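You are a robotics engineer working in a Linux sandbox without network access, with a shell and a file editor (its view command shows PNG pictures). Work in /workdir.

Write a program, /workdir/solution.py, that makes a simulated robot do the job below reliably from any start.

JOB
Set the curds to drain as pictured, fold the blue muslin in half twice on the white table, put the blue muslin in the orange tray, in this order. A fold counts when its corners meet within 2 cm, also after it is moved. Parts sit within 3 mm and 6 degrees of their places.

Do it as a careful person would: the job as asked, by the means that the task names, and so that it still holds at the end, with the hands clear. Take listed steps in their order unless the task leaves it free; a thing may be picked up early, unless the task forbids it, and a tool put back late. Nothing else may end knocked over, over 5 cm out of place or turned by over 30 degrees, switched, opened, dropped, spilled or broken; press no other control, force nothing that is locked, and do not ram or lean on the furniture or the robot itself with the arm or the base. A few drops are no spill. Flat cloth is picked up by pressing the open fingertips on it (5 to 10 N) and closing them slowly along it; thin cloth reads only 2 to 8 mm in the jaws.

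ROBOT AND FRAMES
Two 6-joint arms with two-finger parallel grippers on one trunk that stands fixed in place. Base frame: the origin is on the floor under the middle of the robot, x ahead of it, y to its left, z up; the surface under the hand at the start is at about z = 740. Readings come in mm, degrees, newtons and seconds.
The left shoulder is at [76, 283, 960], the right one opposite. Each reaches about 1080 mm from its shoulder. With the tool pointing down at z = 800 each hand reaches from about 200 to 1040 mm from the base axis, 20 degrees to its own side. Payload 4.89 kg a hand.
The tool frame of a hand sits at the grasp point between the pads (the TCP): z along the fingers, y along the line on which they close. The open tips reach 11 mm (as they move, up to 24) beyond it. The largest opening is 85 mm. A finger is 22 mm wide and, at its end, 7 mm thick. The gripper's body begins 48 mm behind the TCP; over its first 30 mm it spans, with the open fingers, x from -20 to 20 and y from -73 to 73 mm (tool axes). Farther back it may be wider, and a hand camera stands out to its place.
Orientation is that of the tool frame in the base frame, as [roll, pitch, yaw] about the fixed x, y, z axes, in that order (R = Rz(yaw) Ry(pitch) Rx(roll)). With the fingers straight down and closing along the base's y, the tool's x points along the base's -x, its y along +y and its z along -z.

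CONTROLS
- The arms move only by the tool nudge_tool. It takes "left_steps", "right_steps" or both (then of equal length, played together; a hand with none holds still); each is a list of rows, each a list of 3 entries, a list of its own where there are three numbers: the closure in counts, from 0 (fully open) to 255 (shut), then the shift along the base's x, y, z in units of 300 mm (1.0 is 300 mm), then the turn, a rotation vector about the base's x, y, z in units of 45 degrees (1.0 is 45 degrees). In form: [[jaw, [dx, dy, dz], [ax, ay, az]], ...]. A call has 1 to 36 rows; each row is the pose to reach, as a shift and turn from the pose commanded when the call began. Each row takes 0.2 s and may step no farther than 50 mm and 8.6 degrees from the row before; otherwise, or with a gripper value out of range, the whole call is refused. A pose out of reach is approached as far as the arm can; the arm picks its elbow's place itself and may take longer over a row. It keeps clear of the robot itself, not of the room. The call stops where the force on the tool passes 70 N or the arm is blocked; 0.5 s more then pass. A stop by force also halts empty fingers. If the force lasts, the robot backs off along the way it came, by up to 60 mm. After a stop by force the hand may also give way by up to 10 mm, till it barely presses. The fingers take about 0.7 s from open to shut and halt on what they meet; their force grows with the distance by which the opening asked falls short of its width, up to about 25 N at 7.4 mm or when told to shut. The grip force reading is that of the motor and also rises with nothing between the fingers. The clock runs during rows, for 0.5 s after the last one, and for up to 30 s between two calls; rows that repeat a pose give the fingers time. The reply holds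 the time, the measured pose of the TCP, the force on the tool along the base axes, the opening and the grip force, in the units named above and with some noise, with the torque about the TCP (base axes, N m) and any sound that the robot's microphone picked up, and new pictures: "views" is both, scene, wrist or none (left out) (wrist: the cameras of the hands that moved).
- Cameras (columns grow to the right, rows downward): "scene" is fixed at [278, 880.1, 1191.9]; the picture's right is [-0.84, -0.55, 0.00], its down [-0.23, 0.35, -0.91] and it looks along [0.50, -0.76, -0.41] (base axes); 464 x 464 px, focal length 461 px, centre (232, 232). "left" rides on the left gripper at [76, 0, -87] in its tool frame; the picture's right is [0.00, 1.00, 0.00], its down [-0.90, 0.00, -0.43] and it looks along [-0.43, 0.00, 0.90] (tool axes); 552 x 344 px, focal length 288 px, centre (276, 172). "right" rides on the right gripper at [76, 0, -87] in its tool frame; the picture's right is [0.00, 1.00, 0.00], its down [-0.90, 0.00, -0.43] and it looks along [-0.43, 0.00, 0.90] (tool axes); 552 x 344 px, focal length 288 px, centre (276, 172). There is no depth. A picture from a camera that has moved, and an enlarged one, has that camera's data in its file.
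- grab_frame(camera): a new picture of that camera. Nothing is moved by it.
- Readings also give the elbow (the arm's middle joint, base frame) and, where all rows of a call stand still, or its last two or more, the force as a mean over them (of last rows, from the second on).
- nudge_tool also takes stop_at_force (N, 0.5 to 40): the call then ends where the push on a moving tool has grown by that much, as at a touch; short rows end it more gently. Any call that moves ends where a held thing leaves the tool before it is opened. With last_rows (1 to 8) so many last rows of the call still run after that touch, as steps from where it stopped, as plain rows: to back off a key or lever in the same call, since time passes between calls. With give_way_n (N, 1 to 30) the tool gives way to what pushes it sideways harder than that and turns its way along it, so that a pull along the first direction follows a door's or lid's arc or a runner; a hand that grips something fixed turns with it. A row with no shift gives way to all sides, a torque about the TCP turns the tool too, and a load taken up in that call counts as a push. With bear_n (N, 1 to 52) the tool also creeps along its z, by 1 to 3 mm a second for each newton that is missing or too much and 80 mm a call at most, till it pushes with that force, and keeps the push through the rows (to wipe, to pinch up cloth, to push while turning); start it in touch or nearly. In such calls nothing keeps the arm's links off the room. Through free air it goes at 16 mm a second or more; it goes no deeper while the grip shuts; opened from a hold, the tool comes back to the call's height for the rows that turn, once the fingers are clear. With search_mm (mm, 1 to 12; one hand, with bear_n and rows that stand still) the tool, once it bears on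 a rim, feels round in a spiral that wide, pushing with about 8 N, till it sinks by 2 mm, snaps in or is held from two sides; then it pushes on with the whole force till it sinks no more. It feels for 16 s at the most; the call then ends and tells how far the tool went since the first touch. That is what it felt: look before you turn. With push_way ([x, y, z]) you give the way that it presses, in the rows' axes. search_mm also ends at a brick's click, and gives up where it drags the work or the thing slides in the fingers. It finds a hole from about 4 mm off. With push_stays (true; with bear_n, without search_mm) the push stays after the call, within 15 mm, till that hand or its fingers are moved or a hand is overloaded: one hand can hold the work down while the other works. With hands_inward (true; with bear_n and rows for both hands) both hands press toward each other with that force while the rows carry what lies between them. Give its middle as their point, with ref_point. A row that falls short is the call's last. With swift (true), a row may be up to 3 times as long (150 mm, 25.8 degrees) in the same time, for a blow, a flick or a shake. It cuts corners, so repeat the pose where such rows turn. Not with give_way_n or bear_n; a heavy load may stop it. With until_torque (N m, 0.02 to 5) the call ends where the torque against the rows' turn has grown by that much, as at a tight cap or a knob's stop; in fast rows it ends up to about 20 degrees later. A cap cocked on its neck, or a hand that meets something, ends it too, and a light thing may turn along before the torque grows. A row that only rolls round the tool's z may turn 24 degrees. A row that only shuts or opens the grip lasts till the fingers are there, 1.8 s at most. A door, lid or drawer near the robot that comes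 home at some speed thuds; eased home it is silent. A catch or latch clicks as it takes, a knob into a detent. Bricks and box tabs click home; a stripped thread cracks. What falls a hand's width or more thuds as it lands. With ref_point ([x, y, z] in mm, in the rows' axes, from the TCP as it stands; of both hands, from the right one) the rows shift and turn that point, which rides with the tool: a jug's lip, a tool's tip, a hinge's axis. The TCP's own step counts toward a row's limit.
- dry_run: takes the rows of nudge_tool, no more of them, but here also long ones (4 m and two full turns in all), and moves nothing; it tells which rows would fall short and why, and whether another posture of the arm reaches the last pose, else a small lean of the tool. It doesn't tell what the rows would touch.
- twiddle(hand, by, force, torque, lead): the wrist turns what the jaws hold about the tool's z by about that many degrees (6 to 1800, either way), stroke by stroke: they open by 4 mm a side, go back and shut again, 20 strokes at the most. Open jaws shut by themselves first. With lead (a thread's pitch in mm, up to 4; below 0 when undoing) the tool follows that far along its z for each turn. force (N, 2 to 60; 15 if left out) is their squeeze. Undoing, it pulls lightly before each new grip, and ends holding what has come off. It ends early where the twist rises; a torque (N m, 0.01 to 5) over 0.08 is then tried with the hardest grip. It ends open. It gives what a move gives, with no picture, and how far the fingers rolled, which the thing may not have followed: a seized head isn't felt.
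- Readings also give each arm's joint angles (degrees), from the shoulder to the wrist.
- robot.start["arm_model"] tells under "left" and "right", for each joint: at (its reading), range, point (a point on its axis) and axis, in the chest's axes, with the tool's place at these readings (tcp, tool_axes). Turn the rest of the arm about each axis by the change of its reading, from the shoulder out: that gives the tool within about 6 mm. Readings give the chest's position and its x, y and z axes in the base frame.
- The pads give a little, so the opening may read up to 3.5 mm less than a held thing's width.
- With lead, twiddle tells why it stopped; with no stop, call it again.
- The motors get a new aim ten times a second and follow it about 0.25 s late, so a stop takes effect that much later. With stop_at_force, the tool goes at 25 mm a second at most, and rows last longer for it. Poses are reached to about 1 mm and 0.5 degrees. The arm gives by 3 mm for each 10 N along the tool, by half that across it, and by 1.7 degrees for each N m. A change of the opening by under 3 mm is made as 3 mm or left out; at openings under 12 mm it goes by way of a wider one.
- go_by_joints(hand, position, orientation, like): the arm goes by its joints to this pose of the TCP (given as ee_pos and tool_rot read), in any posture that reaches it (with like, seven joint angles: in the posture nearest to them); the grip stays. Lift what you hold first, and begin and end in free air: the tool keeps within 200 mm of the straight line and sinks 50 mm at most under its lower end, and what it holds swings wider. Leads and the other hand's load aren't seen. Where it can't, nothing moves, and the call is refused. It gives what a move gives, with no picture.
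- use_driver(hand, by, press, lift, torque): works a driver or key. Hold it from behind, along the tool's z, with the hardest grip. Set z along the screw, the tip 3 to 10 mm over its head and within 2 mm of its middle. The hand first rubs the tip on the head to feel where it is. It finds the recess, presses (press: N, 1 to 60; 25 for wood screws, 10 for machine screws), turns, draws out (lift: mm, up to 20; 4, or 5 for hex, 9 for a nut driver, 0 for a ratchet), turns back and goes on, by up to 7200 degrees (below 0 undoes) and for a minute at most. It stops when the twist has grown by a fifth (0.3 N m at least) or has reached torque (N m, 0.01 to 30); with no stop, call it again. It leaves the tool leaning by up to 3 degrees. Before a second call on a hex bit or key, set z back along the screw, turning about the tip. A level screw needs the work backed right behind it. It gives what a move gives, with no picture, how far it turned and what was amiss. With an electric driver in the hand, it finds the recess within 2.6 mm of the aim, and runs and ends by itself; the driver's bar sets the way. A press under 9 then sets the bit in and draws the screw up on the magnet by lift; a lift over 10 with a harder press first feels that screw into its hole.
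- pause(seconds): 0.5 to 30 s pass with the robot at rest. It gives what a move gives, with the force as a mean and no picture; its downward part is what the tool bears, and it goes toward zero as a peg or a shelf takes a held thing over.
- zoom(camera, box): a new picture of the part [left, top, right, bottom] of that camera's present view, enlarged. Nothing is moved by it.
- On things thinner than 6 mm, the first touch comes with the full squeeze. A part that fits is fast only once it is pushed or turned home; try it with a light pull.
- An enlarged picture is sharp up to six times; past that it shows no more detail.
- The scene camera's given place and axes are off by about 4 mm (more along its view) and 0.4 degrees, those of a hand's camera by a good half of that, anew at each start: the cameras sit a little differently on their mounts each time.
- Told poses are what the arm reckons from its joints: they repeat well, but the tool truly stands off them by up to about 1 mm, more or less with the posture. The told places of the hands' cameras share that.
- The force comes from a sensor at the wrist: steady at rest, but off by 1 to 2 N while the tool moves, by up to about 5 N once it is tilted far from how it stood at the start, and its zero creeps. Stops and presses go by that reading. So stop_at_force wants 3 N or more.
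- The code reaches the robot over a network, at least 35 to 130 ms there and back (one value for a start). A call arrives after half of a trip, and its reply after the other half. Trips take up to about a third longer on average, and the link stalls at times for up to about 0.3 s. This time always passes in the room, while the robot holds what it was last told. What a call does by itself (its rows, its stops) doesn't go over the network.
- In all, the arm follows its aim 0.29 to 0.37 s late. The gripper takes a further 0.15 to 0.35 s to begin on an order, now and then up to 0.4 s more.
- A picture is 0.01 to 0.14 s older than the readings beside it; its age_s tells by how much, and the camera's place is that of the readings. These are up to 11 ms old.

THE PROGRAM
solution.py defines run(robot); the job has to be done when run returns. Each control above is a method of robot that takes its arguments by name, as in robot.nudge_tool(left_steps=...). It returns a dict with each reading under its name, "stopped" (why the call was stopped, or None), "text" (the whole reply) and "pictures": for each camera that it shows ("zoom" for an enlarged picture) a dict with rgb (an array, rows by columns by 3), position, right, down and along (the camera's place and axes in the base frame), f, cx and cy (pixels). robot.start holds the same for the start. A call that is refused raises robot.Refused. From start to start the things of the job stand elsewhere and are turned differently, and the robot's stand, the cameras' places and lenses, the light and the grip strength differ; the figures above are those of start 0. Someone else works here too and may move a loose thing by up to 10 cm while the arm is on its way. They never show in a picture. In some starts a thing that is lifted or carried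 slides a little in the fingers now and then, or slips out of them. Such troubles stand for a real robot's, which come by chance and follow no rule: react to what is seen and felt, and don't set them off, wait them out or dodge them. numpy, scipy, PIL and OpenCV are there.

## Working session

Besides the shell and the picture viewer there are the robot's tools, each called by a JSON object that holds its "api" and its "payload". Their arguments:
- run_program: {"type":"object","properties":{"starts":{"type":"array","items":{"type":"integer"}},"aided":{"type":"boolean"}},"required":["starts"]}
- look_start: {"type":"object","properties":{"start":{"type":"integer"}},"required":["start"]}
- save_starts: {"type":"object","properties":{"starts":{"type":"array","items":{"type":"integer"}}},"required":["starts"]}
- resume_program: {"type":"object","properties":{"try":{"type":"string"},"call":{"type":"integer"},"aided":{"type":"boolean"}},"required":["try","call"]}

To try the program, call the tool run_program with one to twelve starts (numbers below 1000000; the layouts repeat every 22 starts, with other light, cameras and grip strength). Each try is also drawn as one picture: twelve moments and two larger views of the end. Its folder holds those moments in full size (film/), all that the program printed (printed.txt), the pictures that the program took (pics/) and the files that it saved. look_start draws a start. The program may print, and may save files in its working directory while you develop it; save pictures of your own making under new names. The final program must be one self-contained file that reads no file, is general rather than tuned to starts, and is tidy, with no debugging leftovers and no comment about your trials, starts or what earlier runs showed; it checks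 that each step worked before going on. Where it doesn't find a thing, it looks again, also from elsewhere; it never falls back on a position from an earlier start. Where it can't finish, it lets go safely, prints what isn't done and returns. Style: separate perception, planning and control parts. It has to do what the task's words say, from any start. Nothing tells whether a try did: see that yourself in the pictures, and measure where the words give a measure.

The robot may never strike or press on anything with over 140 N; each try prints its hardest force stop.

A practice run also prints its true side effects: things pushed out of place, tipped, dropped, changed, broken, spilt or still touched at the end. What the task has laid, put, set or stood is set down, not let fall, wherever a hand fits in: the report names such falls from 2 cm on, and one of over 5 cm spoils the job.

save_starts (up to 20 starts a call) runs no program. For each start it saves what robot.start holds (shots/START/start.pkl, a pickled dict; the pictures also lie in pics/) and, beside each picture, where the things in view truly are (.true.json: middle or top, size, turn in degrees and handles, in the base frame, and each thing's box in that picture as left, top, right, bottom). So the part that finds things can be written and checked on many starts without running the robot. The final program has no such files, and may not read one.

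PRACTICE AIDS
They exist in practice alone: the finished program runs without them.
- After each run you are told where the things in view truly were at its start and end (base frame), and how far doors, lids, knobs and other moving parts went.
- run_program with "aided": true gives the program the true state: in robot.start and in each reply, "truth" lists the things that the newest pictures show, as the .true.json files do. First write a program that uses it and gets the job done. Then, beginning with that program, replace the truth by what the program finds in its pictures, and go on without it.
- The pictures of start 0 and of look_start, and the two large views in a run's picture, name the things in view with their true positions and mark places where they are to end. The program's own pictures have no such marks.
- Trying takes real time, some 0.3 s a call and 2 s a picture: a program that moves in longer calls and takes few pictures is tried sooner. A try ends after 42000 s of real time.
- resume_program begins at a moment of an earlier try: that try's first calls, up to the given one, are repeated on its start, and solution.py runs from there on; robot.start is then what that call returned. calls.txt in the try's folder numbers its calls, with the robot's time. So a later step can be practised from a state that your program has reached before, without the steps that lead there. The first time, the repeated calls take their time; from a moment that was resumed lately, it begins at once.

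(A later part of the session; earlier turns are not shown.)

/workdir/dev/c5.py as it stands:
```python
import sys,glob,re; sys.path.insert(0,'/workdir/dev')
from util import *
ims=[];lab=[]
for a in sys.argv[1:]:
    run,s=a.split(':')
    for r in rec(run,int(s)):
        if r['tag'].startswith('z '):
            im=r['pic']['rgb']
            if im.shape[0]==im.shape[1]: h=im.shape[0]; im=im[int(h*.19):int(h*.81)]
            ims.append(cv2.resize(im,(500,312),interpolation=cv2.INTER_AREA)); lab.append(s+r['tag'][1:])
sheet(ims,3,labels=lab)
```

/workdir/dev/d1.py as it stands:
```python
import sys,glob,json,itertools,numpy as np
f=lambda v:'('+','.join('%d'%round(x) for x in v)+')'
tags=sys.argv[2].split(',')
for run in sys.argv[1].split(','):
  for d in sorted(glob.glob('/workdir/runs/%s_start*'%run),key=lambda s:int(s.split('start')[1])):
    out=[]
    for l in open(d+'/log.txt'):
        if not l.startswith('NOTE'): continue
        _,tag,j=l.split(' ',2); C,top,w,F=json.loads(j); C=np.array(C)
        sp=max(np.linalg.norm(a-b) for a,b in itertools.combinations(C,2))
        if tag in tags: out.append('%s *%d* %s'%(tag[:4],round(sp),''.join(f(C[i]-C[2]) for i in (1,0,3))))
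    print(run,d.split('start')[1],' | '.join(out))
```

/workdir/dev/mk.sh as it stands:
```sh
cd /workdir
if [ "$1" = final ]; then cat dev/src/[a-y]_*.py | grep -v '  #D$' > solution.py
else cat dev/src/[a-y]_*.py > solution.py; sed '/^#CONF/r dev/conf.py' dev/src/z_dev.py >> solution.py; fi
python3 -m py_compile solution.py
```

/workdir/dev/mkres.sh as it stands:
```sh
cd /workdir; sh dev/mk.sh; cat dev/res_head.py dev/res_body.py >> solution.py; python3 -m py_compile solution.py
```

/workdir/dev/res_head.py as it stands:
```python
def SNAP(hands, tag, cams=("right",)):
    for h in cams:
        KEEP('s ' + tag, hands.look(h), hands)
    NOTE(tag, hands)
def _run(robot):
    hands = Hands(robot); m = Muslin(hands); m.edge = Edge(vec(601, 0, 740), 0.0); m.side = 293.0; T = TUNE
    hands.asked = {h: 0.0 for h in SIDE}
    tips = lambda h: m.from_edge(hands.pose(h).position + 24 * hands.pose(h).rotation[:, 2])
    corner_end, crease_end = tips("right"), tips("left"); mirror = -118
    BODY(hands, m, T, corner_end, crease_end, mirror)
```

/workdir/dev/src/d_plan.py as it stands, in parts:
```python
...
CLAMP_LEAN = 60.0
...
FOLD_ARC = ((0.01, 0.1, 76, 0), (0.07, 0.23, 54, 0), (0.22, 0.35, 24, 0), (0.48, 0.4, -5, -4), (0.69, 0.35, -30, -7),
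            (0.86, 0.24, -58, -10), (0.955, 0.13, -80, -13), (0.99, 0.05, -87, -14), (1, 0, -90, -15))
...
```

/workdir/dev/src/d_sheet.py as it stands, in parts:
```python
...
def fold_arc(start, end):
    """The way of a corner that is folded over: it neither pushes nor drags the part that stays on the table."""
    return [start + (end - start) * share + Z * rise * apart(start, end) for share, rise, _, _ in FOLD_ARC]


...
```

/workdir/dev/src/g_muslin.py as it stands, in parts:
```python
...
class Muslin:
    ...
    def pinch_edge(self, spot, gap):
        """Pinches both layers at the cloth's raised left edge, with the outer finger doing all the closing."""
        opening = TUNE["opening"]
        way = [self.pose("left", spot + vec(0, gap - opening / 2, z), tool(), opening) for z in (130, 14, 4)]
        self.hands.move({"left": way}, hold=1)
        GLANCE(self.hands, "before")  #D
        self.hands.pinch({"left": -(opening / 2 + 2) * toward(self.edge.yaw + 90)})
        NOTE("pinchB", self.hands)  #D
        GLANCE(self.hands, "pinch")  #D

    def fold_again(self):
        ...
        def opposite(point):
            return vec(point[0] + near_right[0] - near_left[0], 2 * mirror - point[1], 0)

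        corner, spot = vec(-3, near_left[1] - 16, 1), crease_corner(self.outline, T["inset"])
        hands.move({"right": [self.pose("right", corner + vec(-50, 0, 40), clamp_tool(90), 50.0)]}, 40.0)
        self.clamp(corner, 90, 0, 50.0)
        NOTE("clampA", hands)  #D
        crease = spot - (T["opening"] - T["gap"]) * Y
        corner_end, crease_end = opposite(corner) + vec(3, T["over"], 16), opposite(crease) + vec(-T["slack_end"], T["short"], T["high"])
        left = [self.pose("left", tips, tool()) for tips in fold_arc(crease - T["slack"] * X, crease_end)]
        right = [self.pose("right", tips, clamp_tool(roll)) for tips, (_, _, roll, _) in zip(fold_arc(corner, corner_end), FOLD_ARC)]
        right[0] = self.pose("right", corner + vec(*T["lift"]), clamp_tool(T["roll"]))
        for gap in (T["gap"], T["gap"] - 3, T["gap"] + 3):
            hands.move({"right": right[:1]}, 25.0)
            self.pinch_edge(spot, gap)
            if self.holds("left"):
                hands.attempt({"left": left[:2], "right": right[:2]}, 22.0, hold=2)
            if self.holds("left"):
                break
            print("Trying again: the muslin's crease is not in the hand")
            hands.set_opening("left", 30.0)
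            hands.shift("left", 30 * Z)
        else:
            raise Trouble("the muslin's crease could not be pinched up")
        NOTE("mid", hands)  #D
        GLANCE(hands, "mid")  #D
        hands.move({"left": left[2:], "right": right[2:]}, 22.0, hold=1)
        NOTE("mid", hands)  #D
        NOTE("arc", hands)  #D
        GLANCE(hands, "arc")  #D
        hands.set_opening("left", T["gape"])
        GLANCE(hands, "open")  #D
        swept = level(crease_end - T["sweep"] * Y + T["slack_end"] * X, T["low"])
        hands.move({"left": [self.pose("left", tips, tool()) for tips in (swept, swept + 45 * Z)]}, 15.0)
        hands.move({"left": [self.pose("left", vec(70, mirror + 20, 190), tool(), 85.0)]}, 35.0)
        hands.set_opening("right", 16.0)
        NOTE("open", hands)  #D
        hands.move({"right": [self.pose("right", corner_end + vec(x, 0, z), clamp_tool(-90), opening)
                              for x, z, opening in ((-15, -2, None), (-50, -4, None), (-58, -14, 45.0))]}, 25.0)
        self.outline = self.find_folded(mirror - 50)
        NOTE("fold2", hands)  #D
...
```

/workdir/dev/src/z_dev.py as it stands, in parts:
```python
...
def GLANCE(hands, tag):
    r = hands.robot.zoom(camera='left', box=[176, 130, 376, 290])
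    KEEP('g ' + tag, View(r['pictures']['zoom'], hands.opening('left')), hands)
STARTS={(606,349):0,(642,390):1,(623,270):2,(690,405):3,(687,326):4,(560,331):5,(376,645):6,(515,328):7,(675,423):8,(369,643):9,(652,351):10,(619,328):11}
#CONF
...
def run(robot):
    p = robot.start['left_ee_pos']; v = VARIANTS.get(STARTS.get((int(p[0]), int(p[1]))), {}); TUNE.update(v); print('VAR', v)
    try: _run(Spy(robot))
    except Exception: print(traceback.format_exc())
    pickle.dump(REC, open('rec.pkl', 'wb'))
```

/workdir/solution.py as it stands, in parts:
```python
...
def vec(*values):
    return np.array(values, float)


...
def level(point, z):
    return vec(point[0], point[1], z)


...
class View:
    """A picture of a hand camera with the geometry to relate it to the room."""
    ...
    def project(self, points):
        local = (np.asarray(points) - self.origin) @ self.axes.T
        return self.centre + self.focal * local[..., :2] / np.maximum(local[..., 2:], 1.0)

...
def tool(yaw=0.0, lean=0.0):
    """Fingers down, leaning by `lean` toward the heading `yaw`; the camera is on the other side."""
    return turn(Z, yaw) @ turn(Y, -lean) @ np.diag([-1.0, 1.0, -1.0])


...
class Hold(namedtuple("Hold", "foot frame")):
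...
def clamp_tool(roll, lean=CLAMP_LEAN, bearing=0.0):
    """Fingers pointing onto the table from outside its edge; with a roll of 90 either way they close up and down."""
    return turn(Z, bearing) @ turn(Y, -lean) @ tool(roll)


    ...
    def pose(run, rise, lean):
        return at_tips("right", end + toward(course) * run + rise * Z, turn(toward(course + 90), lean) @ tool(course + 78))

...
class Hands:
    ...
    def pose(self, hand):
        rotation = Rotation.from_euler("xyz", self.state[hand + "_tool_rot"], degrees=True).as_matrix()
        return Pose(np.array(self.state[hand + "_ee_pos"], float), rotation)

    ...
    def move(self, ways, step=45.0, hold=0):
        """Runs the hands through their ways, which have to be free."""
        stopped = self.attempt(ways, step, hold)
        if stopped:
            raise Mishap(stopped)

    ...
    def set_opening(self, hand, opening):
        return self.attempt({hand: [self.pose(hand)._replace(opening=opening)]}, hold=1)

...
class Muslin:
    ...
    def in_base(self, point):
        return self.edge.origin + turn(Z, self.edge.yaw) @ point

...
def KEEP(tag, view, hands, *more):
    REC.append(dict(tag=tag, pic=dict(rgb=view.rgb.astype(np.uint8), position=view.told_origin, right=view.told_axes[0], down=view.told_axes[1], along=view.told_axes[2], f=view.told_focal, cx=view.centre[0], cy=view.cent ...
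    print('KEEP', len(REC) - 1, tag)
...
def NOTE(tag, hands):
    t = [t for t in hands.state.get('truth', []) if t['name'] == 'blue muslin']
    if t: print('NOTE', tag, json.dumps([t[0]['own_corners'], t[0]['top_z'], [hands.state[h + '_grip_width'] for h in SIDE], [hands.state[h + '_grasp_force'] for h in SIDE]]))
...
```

View /workdir/dev/g.png

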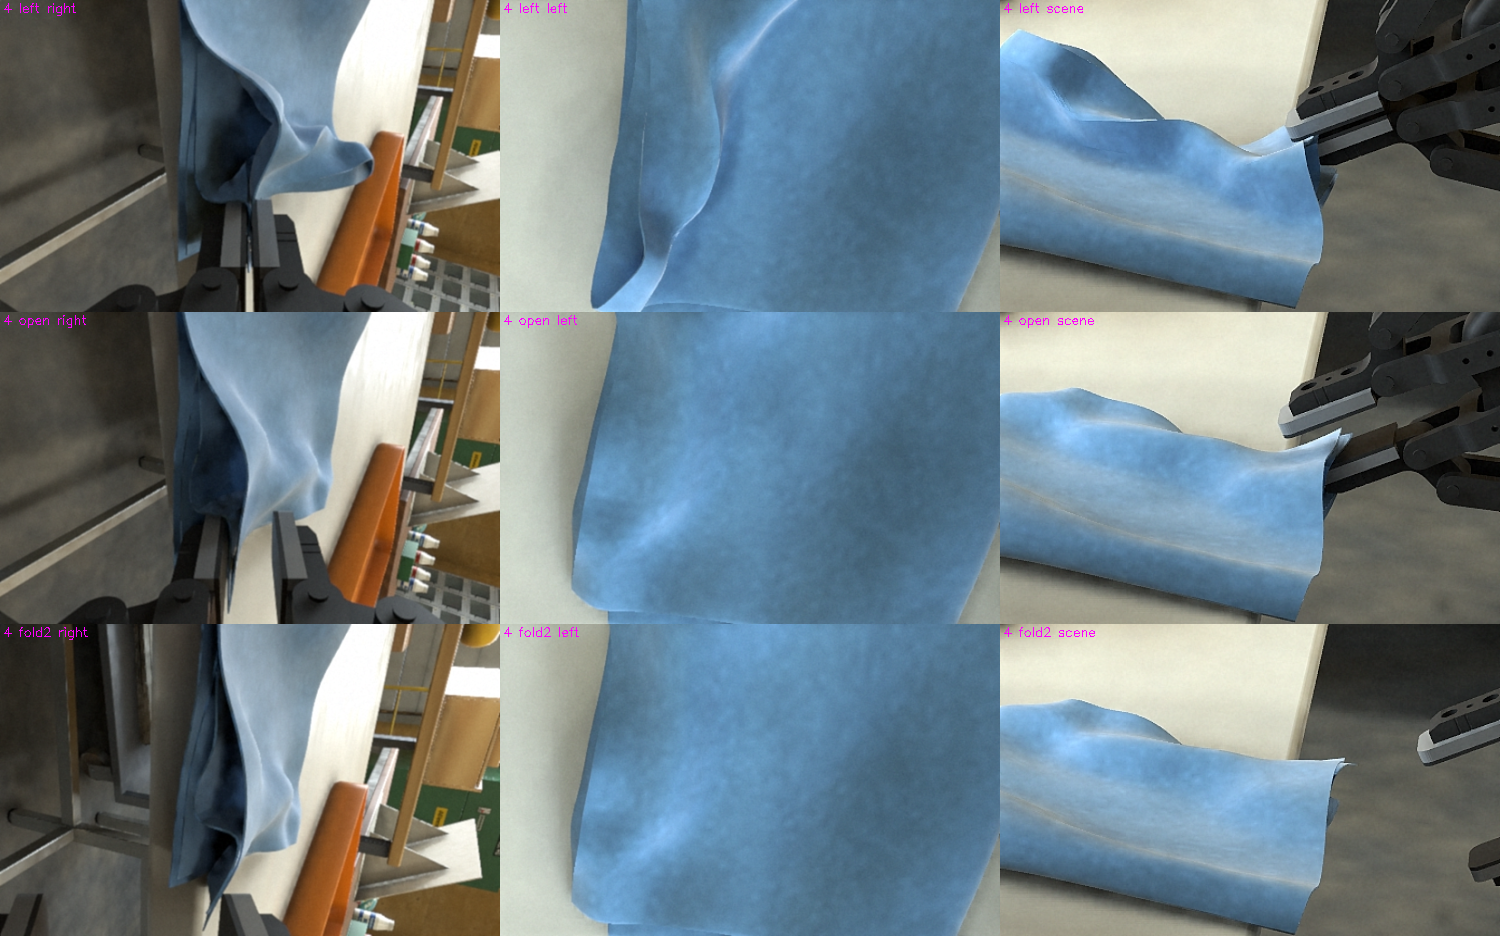

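```bash
cd /workdir && cat > dev/res_body.py <<'E'
def ZOOM(hands, tag, cam, P, half):
    robot = hands.robot
    pic = robot.grab_frame(camera=cam)['pictures'][cam]; v = View(pic, 85); u, w = v.project(P); H, W = v.rgb.shape[:2]
    r = half * pic['f'] / np.linalg.norm(P - pic['position']); rx = min(max(r, W / 12), W / 2); ry = rx * H / W
    u = np.clip(u, rx, W - rx); w = np.clip(w, ry, H - ry)
    KEEP('z ' + tag + ' ' + cam, View(robot.zoom(camera=cam, box=[int(u - rx), int(w - ry), int(u + rx), int(w + ry)])['pictures']['zoom'], 85), hands)
    NOTE(tag, hands)
def BODY(hands, self, T, corner_end, crease_end, mirror):
    P = self.in_base(corner_end + vec(10, 20, -5))
    ZOOM(hands, "arc", "right", P, 90)
    for step in PRE:
        hands.move({"right": [self.pose("right", corner_end + vec(*step[:3]), clamp_tool(step[3], step[4]))]}, 8.0, hold=1)
    if PRE: corner_end = corner_end + vec(*PRE[-1][:3])
    ZOOM(hands, "pre", "right", P, 90)
    hands.set_opening("left", T["gape"])
    swept = level(crease_end - T["sweep"] * Y + T["slack_end"] * X, T["low"])
    hands.move({"left": [self.pose("left", swept, tool())]}, 15.0)
    hands.move({"left": [self.pose("left", swept + 45 * Z, tool()), self.pose("left", vec(70, mirror + 20, 190), tool(), 85.0)]}, 35.0)
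    ZOOM(hands, "left", "right", P, 90)
    for step in POST:
        hands.move({"right": [self.pose("right", corner_end + vec(*step[:3]), clamp_tool(step[3], step[4]))]}, 8.0, hold=1)
    if POST: corner_end = corner_end + vec(*POST[-1][:3])
    ZOOM(hands, "post", "right", P, 90)
    hands.set_opening("right", 16.0)
    ZOOM(hands, "open", "right", P, 90)
    hands.move({"right": [self.pose("right", corner_end + vec(x, 0, z), clamp_tool(-90), opening)
                          for x, z, opening in ((-15, -2, None), (-50, -4, None), (-58, -14, 45.0))]}, 25.0)
    ZOOM(hands, "fold2", "right", P, 90)
E
cat > dev/rv.sh <<'E'
cd /workdir; sh dev/mkres.sh; printf '%s\n' "$1" >> solution.py; python3 -m py_compile solution.py
E
sh dev/rv.sh 'PRE=[(-10,0,0,-90,60)]; POST=[]'
```

```text
(no output)
```

{"api": "resume_program", "payload": {"try": "runs/028_start4", "call": 49, "aided": true}}

```text
start 4: the program ran to its end; ended at 112 s after 18 calls; force stops 0; side effects: none; picture: runs/031_start4/film.png
truly, at the start (base frame, mm): green curd mould middle [850.0, 182.0, 770.0], turned -93.0 degrees; stemmed follower middle [752.0, 331.0, 770.0], turned -62.0 degrees; ring weight middle [841.0, 433.0, 750.0], turned -109.0 degrees; yellow curd mould middle [941.0, 187.0, 770.0], turned -105.0 degrees; stemmed follower middle [855.0, 262.0, 770.0], turned -91.0 degrees; ring weight middle [864.0, 361.0, 750.0], turned -74.0 degrees; red curd mould middle [765.0, 194.0, 770.0], turned -88.0 degrees; stemmed follower middle [945.0, 280.0, 770.0], turned -70.0 degrees; ring weight middle [970.0, 400.0, 750.0], turned -108.0 degrees; pressing bar middle [661.0, 228.0, 746.0], turned -76.0 degrees; blue muslin middle [836.0, -121.0, 740.0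], its own corners [[681.0, 38.0, 741.0], [678.0, -265.0, 741.0], [982.0, -273.0, 741.0], [984.0, 30.0, 742.0]], 100% lying open; white table top [950.0, -70.0, 740.0], turned -90.0 degrees; cloth tray top [872.0, -462.0, 744.0], turned -65.0 degrees
truly, at the end (base frame, mm): green curd mould middle [850.0, 182.0, 770.0], turned -93.0 degrees; stemmed follower middle [752.0, 331.0, 770.0], turned -62.0 degrees; ring weight middle [841.0, 433.0, 750.0], turned -109.0 degrees; yellow curd mould middle [941.0, 187.0, 770.0], turned -105.0 degrees; stemmed follower middle [855.0, 262.0, 770.0], turned -91.0 degrees; ring weight middle [864.0, 361.0, 750.0], turned -74.0 degrees; red curd mould middle [765.0, 194.0, 770.0], turned -88.0 degrees; stemmed follower middle [945.0, 280.0, 770.0], turned -70.0 degrees; ring weight middle [970.0, 400.0, 750.0], turned -108.0 degrees; pressing bar middle [661.0, 228.0, 746.0], turned -76.0 degrees; blue muslin middle [648.0, -208.0, 745.0], its own corners [[569.0, -265.0, 742.0], [578.0, -264.0, 734.0], [579.0, -268.0, 731.0], [576.0, -276.0, 740.0]], 26% lying open; white table top [950.0, -70.0, 740.0], turned -90.0 degrees; cloth tray top [872.0, -462.0, 744.0], turned -65.0 degrees; orange tray middle [872.0, -462.0, 755.0], turned -65.0 degrees
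```

```bash
cd /workdir && python3 dev/c5.py 031:4 && python3 dev/d1.py 031 arc,pre,left,open,fold2; grep '^#' runs/031_start4/log.txt | head -4
```

```text
031 4 arc *28* (-1,3,5)(3,2,28)(8,-1,26) | pre *28* (-1,4,4)(-3,1,28)(2,-1,26) | left *28* (-1,4,5)(-2,1,28)(4,-2,25) | open *28* (-1,3,4)(-7,0,27)(0,-11,25) | fold *15* (-1,4,3)(-10,3,11)(-3,-8,9)
#3 100.8 right [570.9, -254.1, 768.1] [119.5, -0.2, 90.2] F [10.3, 0.9, -0.7] w 2.0 31.0  
#6 103.1 left [708.1, -226.2, 778.3] [-179.2, 0.3, -179.5] F [0.4, 0.2, 0.1] w 17.9 0.1  
#7 104.5 left [713.2, -255.8, 780.7] [-175.2, 5.2, -179.7] F [0.0, 0.7, -0.1] w 17.9 0.0  
#8 106.8 left [671.0, -97.6, 954.1] [-179.6, 0.2, -179.9] F [0.7, -0.1, -0.1] w 85.2 0.2  
```

View /workdir/dev/g.png

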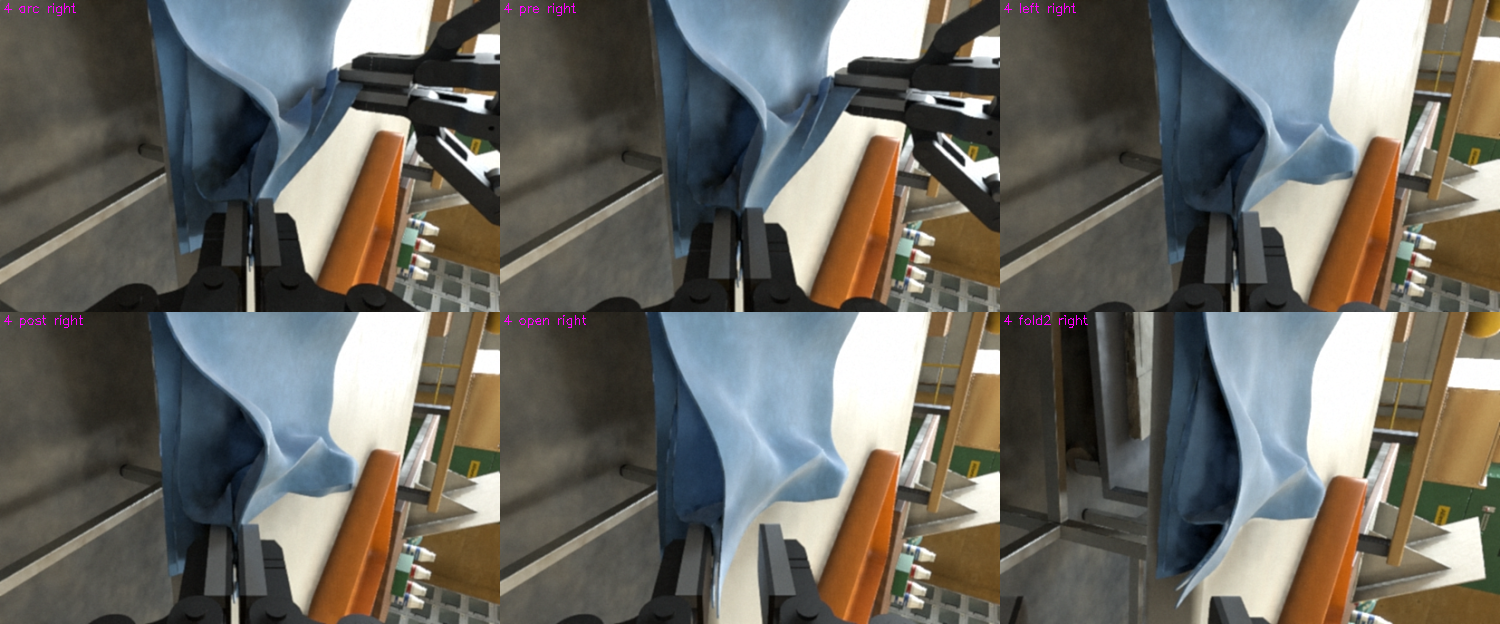

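```bash
cd /workdir && python3 - <<'E'
import re
p='dev/src/g_muslin.py'; s=open(p).read()
s=s.replace('''        corner_end, crease_end = opposite(corner) + vec(3, T["over"], 16), opposite(crease) + vec(-T["slack_end"], T["short"], T["high"])
''','''        corner_end, crease_end = opposite(corner) + vec(T["ex"], T["over"], T["ez"]), opposite(crease) + vec(-T["slack_end"], T["short"], T["high"])
''')
s=s.replace('''        right = [self.pose("right", tips, clamp_tool(roll)) for tips, (_, _, roll, _) in zip(fold_arc(corner, corner_end), FOLD_ARC)]
''','''        right = [self.pose("right", tips, clamp_tool(roll, CLAMP_LEAN + (T["lean"] - CLAMP_LEAN) * share ** 2))
                 for tips, (share, _, roll) in zip(fold_arc(corner, corner_end), TUNE["arc"])]
''')
s=s.replace('''        GLANCE(hands, "arc")  #D
''','''        ZOOM(hands, "arc", "right", self.in_base(corner_end + vec(10, 30, -5)), 120)  #D
''')
s=s.replace('''        GLANCE(hands, "open")  #D
''','').replace('''        GLANCE(hands, "mid")  #D
''','').replace('''        GLANCE(self.hands, "before")  #D
''','').replace('''        GLANCE(self.hands, "pinch")  #D
''','')
s=s.replace('''        hands.move({"right": [self.pose("right", corner_end + vec(x, 0, z), clamp_tool(-90), opening)
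                              for x, z, opening in ((-15, -2, None), (-50, -4, None), (-58, -14, 45.0))]}, 25.0)
''','''        hands.move({"right": [self.pose("right", corner_end + vec(x, 0, z), clamp_tool(-90, lean), opening)
                              for x, z, lean, opening in ((-15, -2, T["lean"], None), (-50, -4, T["lean"], None), (-58, -14, CLAMP_LEAN, 45.0))]}, 25.0)
        ZOOM(hands, "fold2", "right", self.in_base(corner_end + vec(10, 30, -5)), 120)  #D
''')
open(p,'w').write(s)
p='dev/src/e_control.py'; s=open(p).read()
s=s.replace('for share, rise, _, _ in FOLD_ARC]','for share, rise, _ in TUNE["arc"]]')
open(p,'w').write(s)
p='dev/src/d_sheet.py'; s=open(p).read()
s=s.replace('for share, rise, _, _ in FOLD_ARC]','for share, rise, _ in TUNE["arc"]]')
open(p,'w').write(s)
p='dev/src/z_dev.py'; s=open(p).read()
s=s.replace('STARTS={','''def ZOOM(hands, tag, cam, P, half):
    robot = hands.robot; pose = hands.pose(cam); o = pose.position + pose.rotation @ vec(76, 0, -87)
    A = np.array([[0, 1, 0], [-0.9, 0, -0.43], [-0.43, 0, 0.9]]) @ pose.rotation.T; d = A @ (P - o); u, w = vec(276, 172) + 288 * d[:2] / d[2]; W, H = 552, 344
    r = half * 288 / np.linalg.norm(d); rx = min(max(r, W / 12), W / 2); ry = rx * H / W
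    u = np.clip(u, rx, W - rx); w = np.clip(w, ry, H - ry)
    KEEP('z ' + tag + ' ' + cam, View(robot.zoom(camera=cam, box=[int(u - rx), int(w - ry), int(u + rx), int(w + ry)])['pictures']['zoom'], 85), hands)
STARTS={''')
open(p,'w').write(s)
E
grep -n "FOLD_ARC\|TUNE\[\"arc" dev/src/*.py
cat > dev/conf.py <<'E'
MODE = "fold"
H0 = ((0.01, 0.1, 76), (0.07, 0.23, 54))
ARC0 = H0 + ((0.22, 0.35, 24), (0.48, 0.4, -5), (0.69, 0.35, -30), (0.86, 0.24, -58), (0.955, 0.13, -80), (0.99, 0.05, -87), (1, 0, -90))
ARCM = H0 + ((0.22, 0.35, 24), (0.48, 0.38, -5), (0.69, 0.30, -32), (0.86, 0.17, -62), (0.955, 0.07, -82), (0.99, 0.02, -88), (1, 0, -90))
ARCL = H0 + ((0.22, 0.34, 24), (0.48, 0.35, -8), (0.69, 0.24, -38), (0.86, 0.1, -68), (0.955, 0.025, -85), (0.99, 0.003, -89), (1, 0, -90))
TUNE = dict(opening=40.0, gap=7, inset=20, slack=7, slack_end=4, short=5, high=14, gape=18.0, sweep=34, low=17, lift=(16, -30, 62), roll=42, over=0, ex=3, ez=16, lean=60, arc=ARC0)
A = dict(lean=80, ex=1); B = dict(arc=ARCM); C = dict(arc=ARCL); D = dict(arc=ARCM, lean=80, ex=1); E = dict(arc=ARCL, lean=80, ex=1)
VARIANTS = {0: A, 1: A, 2: B, 3: C, 4: D, 5: E, 6: E, 7: D, 8: B, 9: C, 10: D, 11: E}
E
sed -i "s/print('VAR', v)/print('VAR', {k: (x[5][1] if k == 'arc' else x) for k, x in v.items()})/" dev/src/z_dev.py
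sh dev/mk.sh
```

```text
dev/src/d_plan.py:15:FOLD_ARC = ((0.01, 0.1, 76, 0), (0.07, 0.23, 54, 0), (0.22, 0.35, 24, 0), (0.48, 0.4, -5, -4), (0.69, 0.35, -30, -7),
dev/src/d_sheet.py:19:    return [start + (end - start) * share + Z * rise * apart(start, end) for share, rise, _ in TUNE["arc"]]
dev/src/g_muslin.py:167:                 for tips, (share, _, roll) in zip(fold_arc(corner, corner_end), TUNE["arc"])]
```

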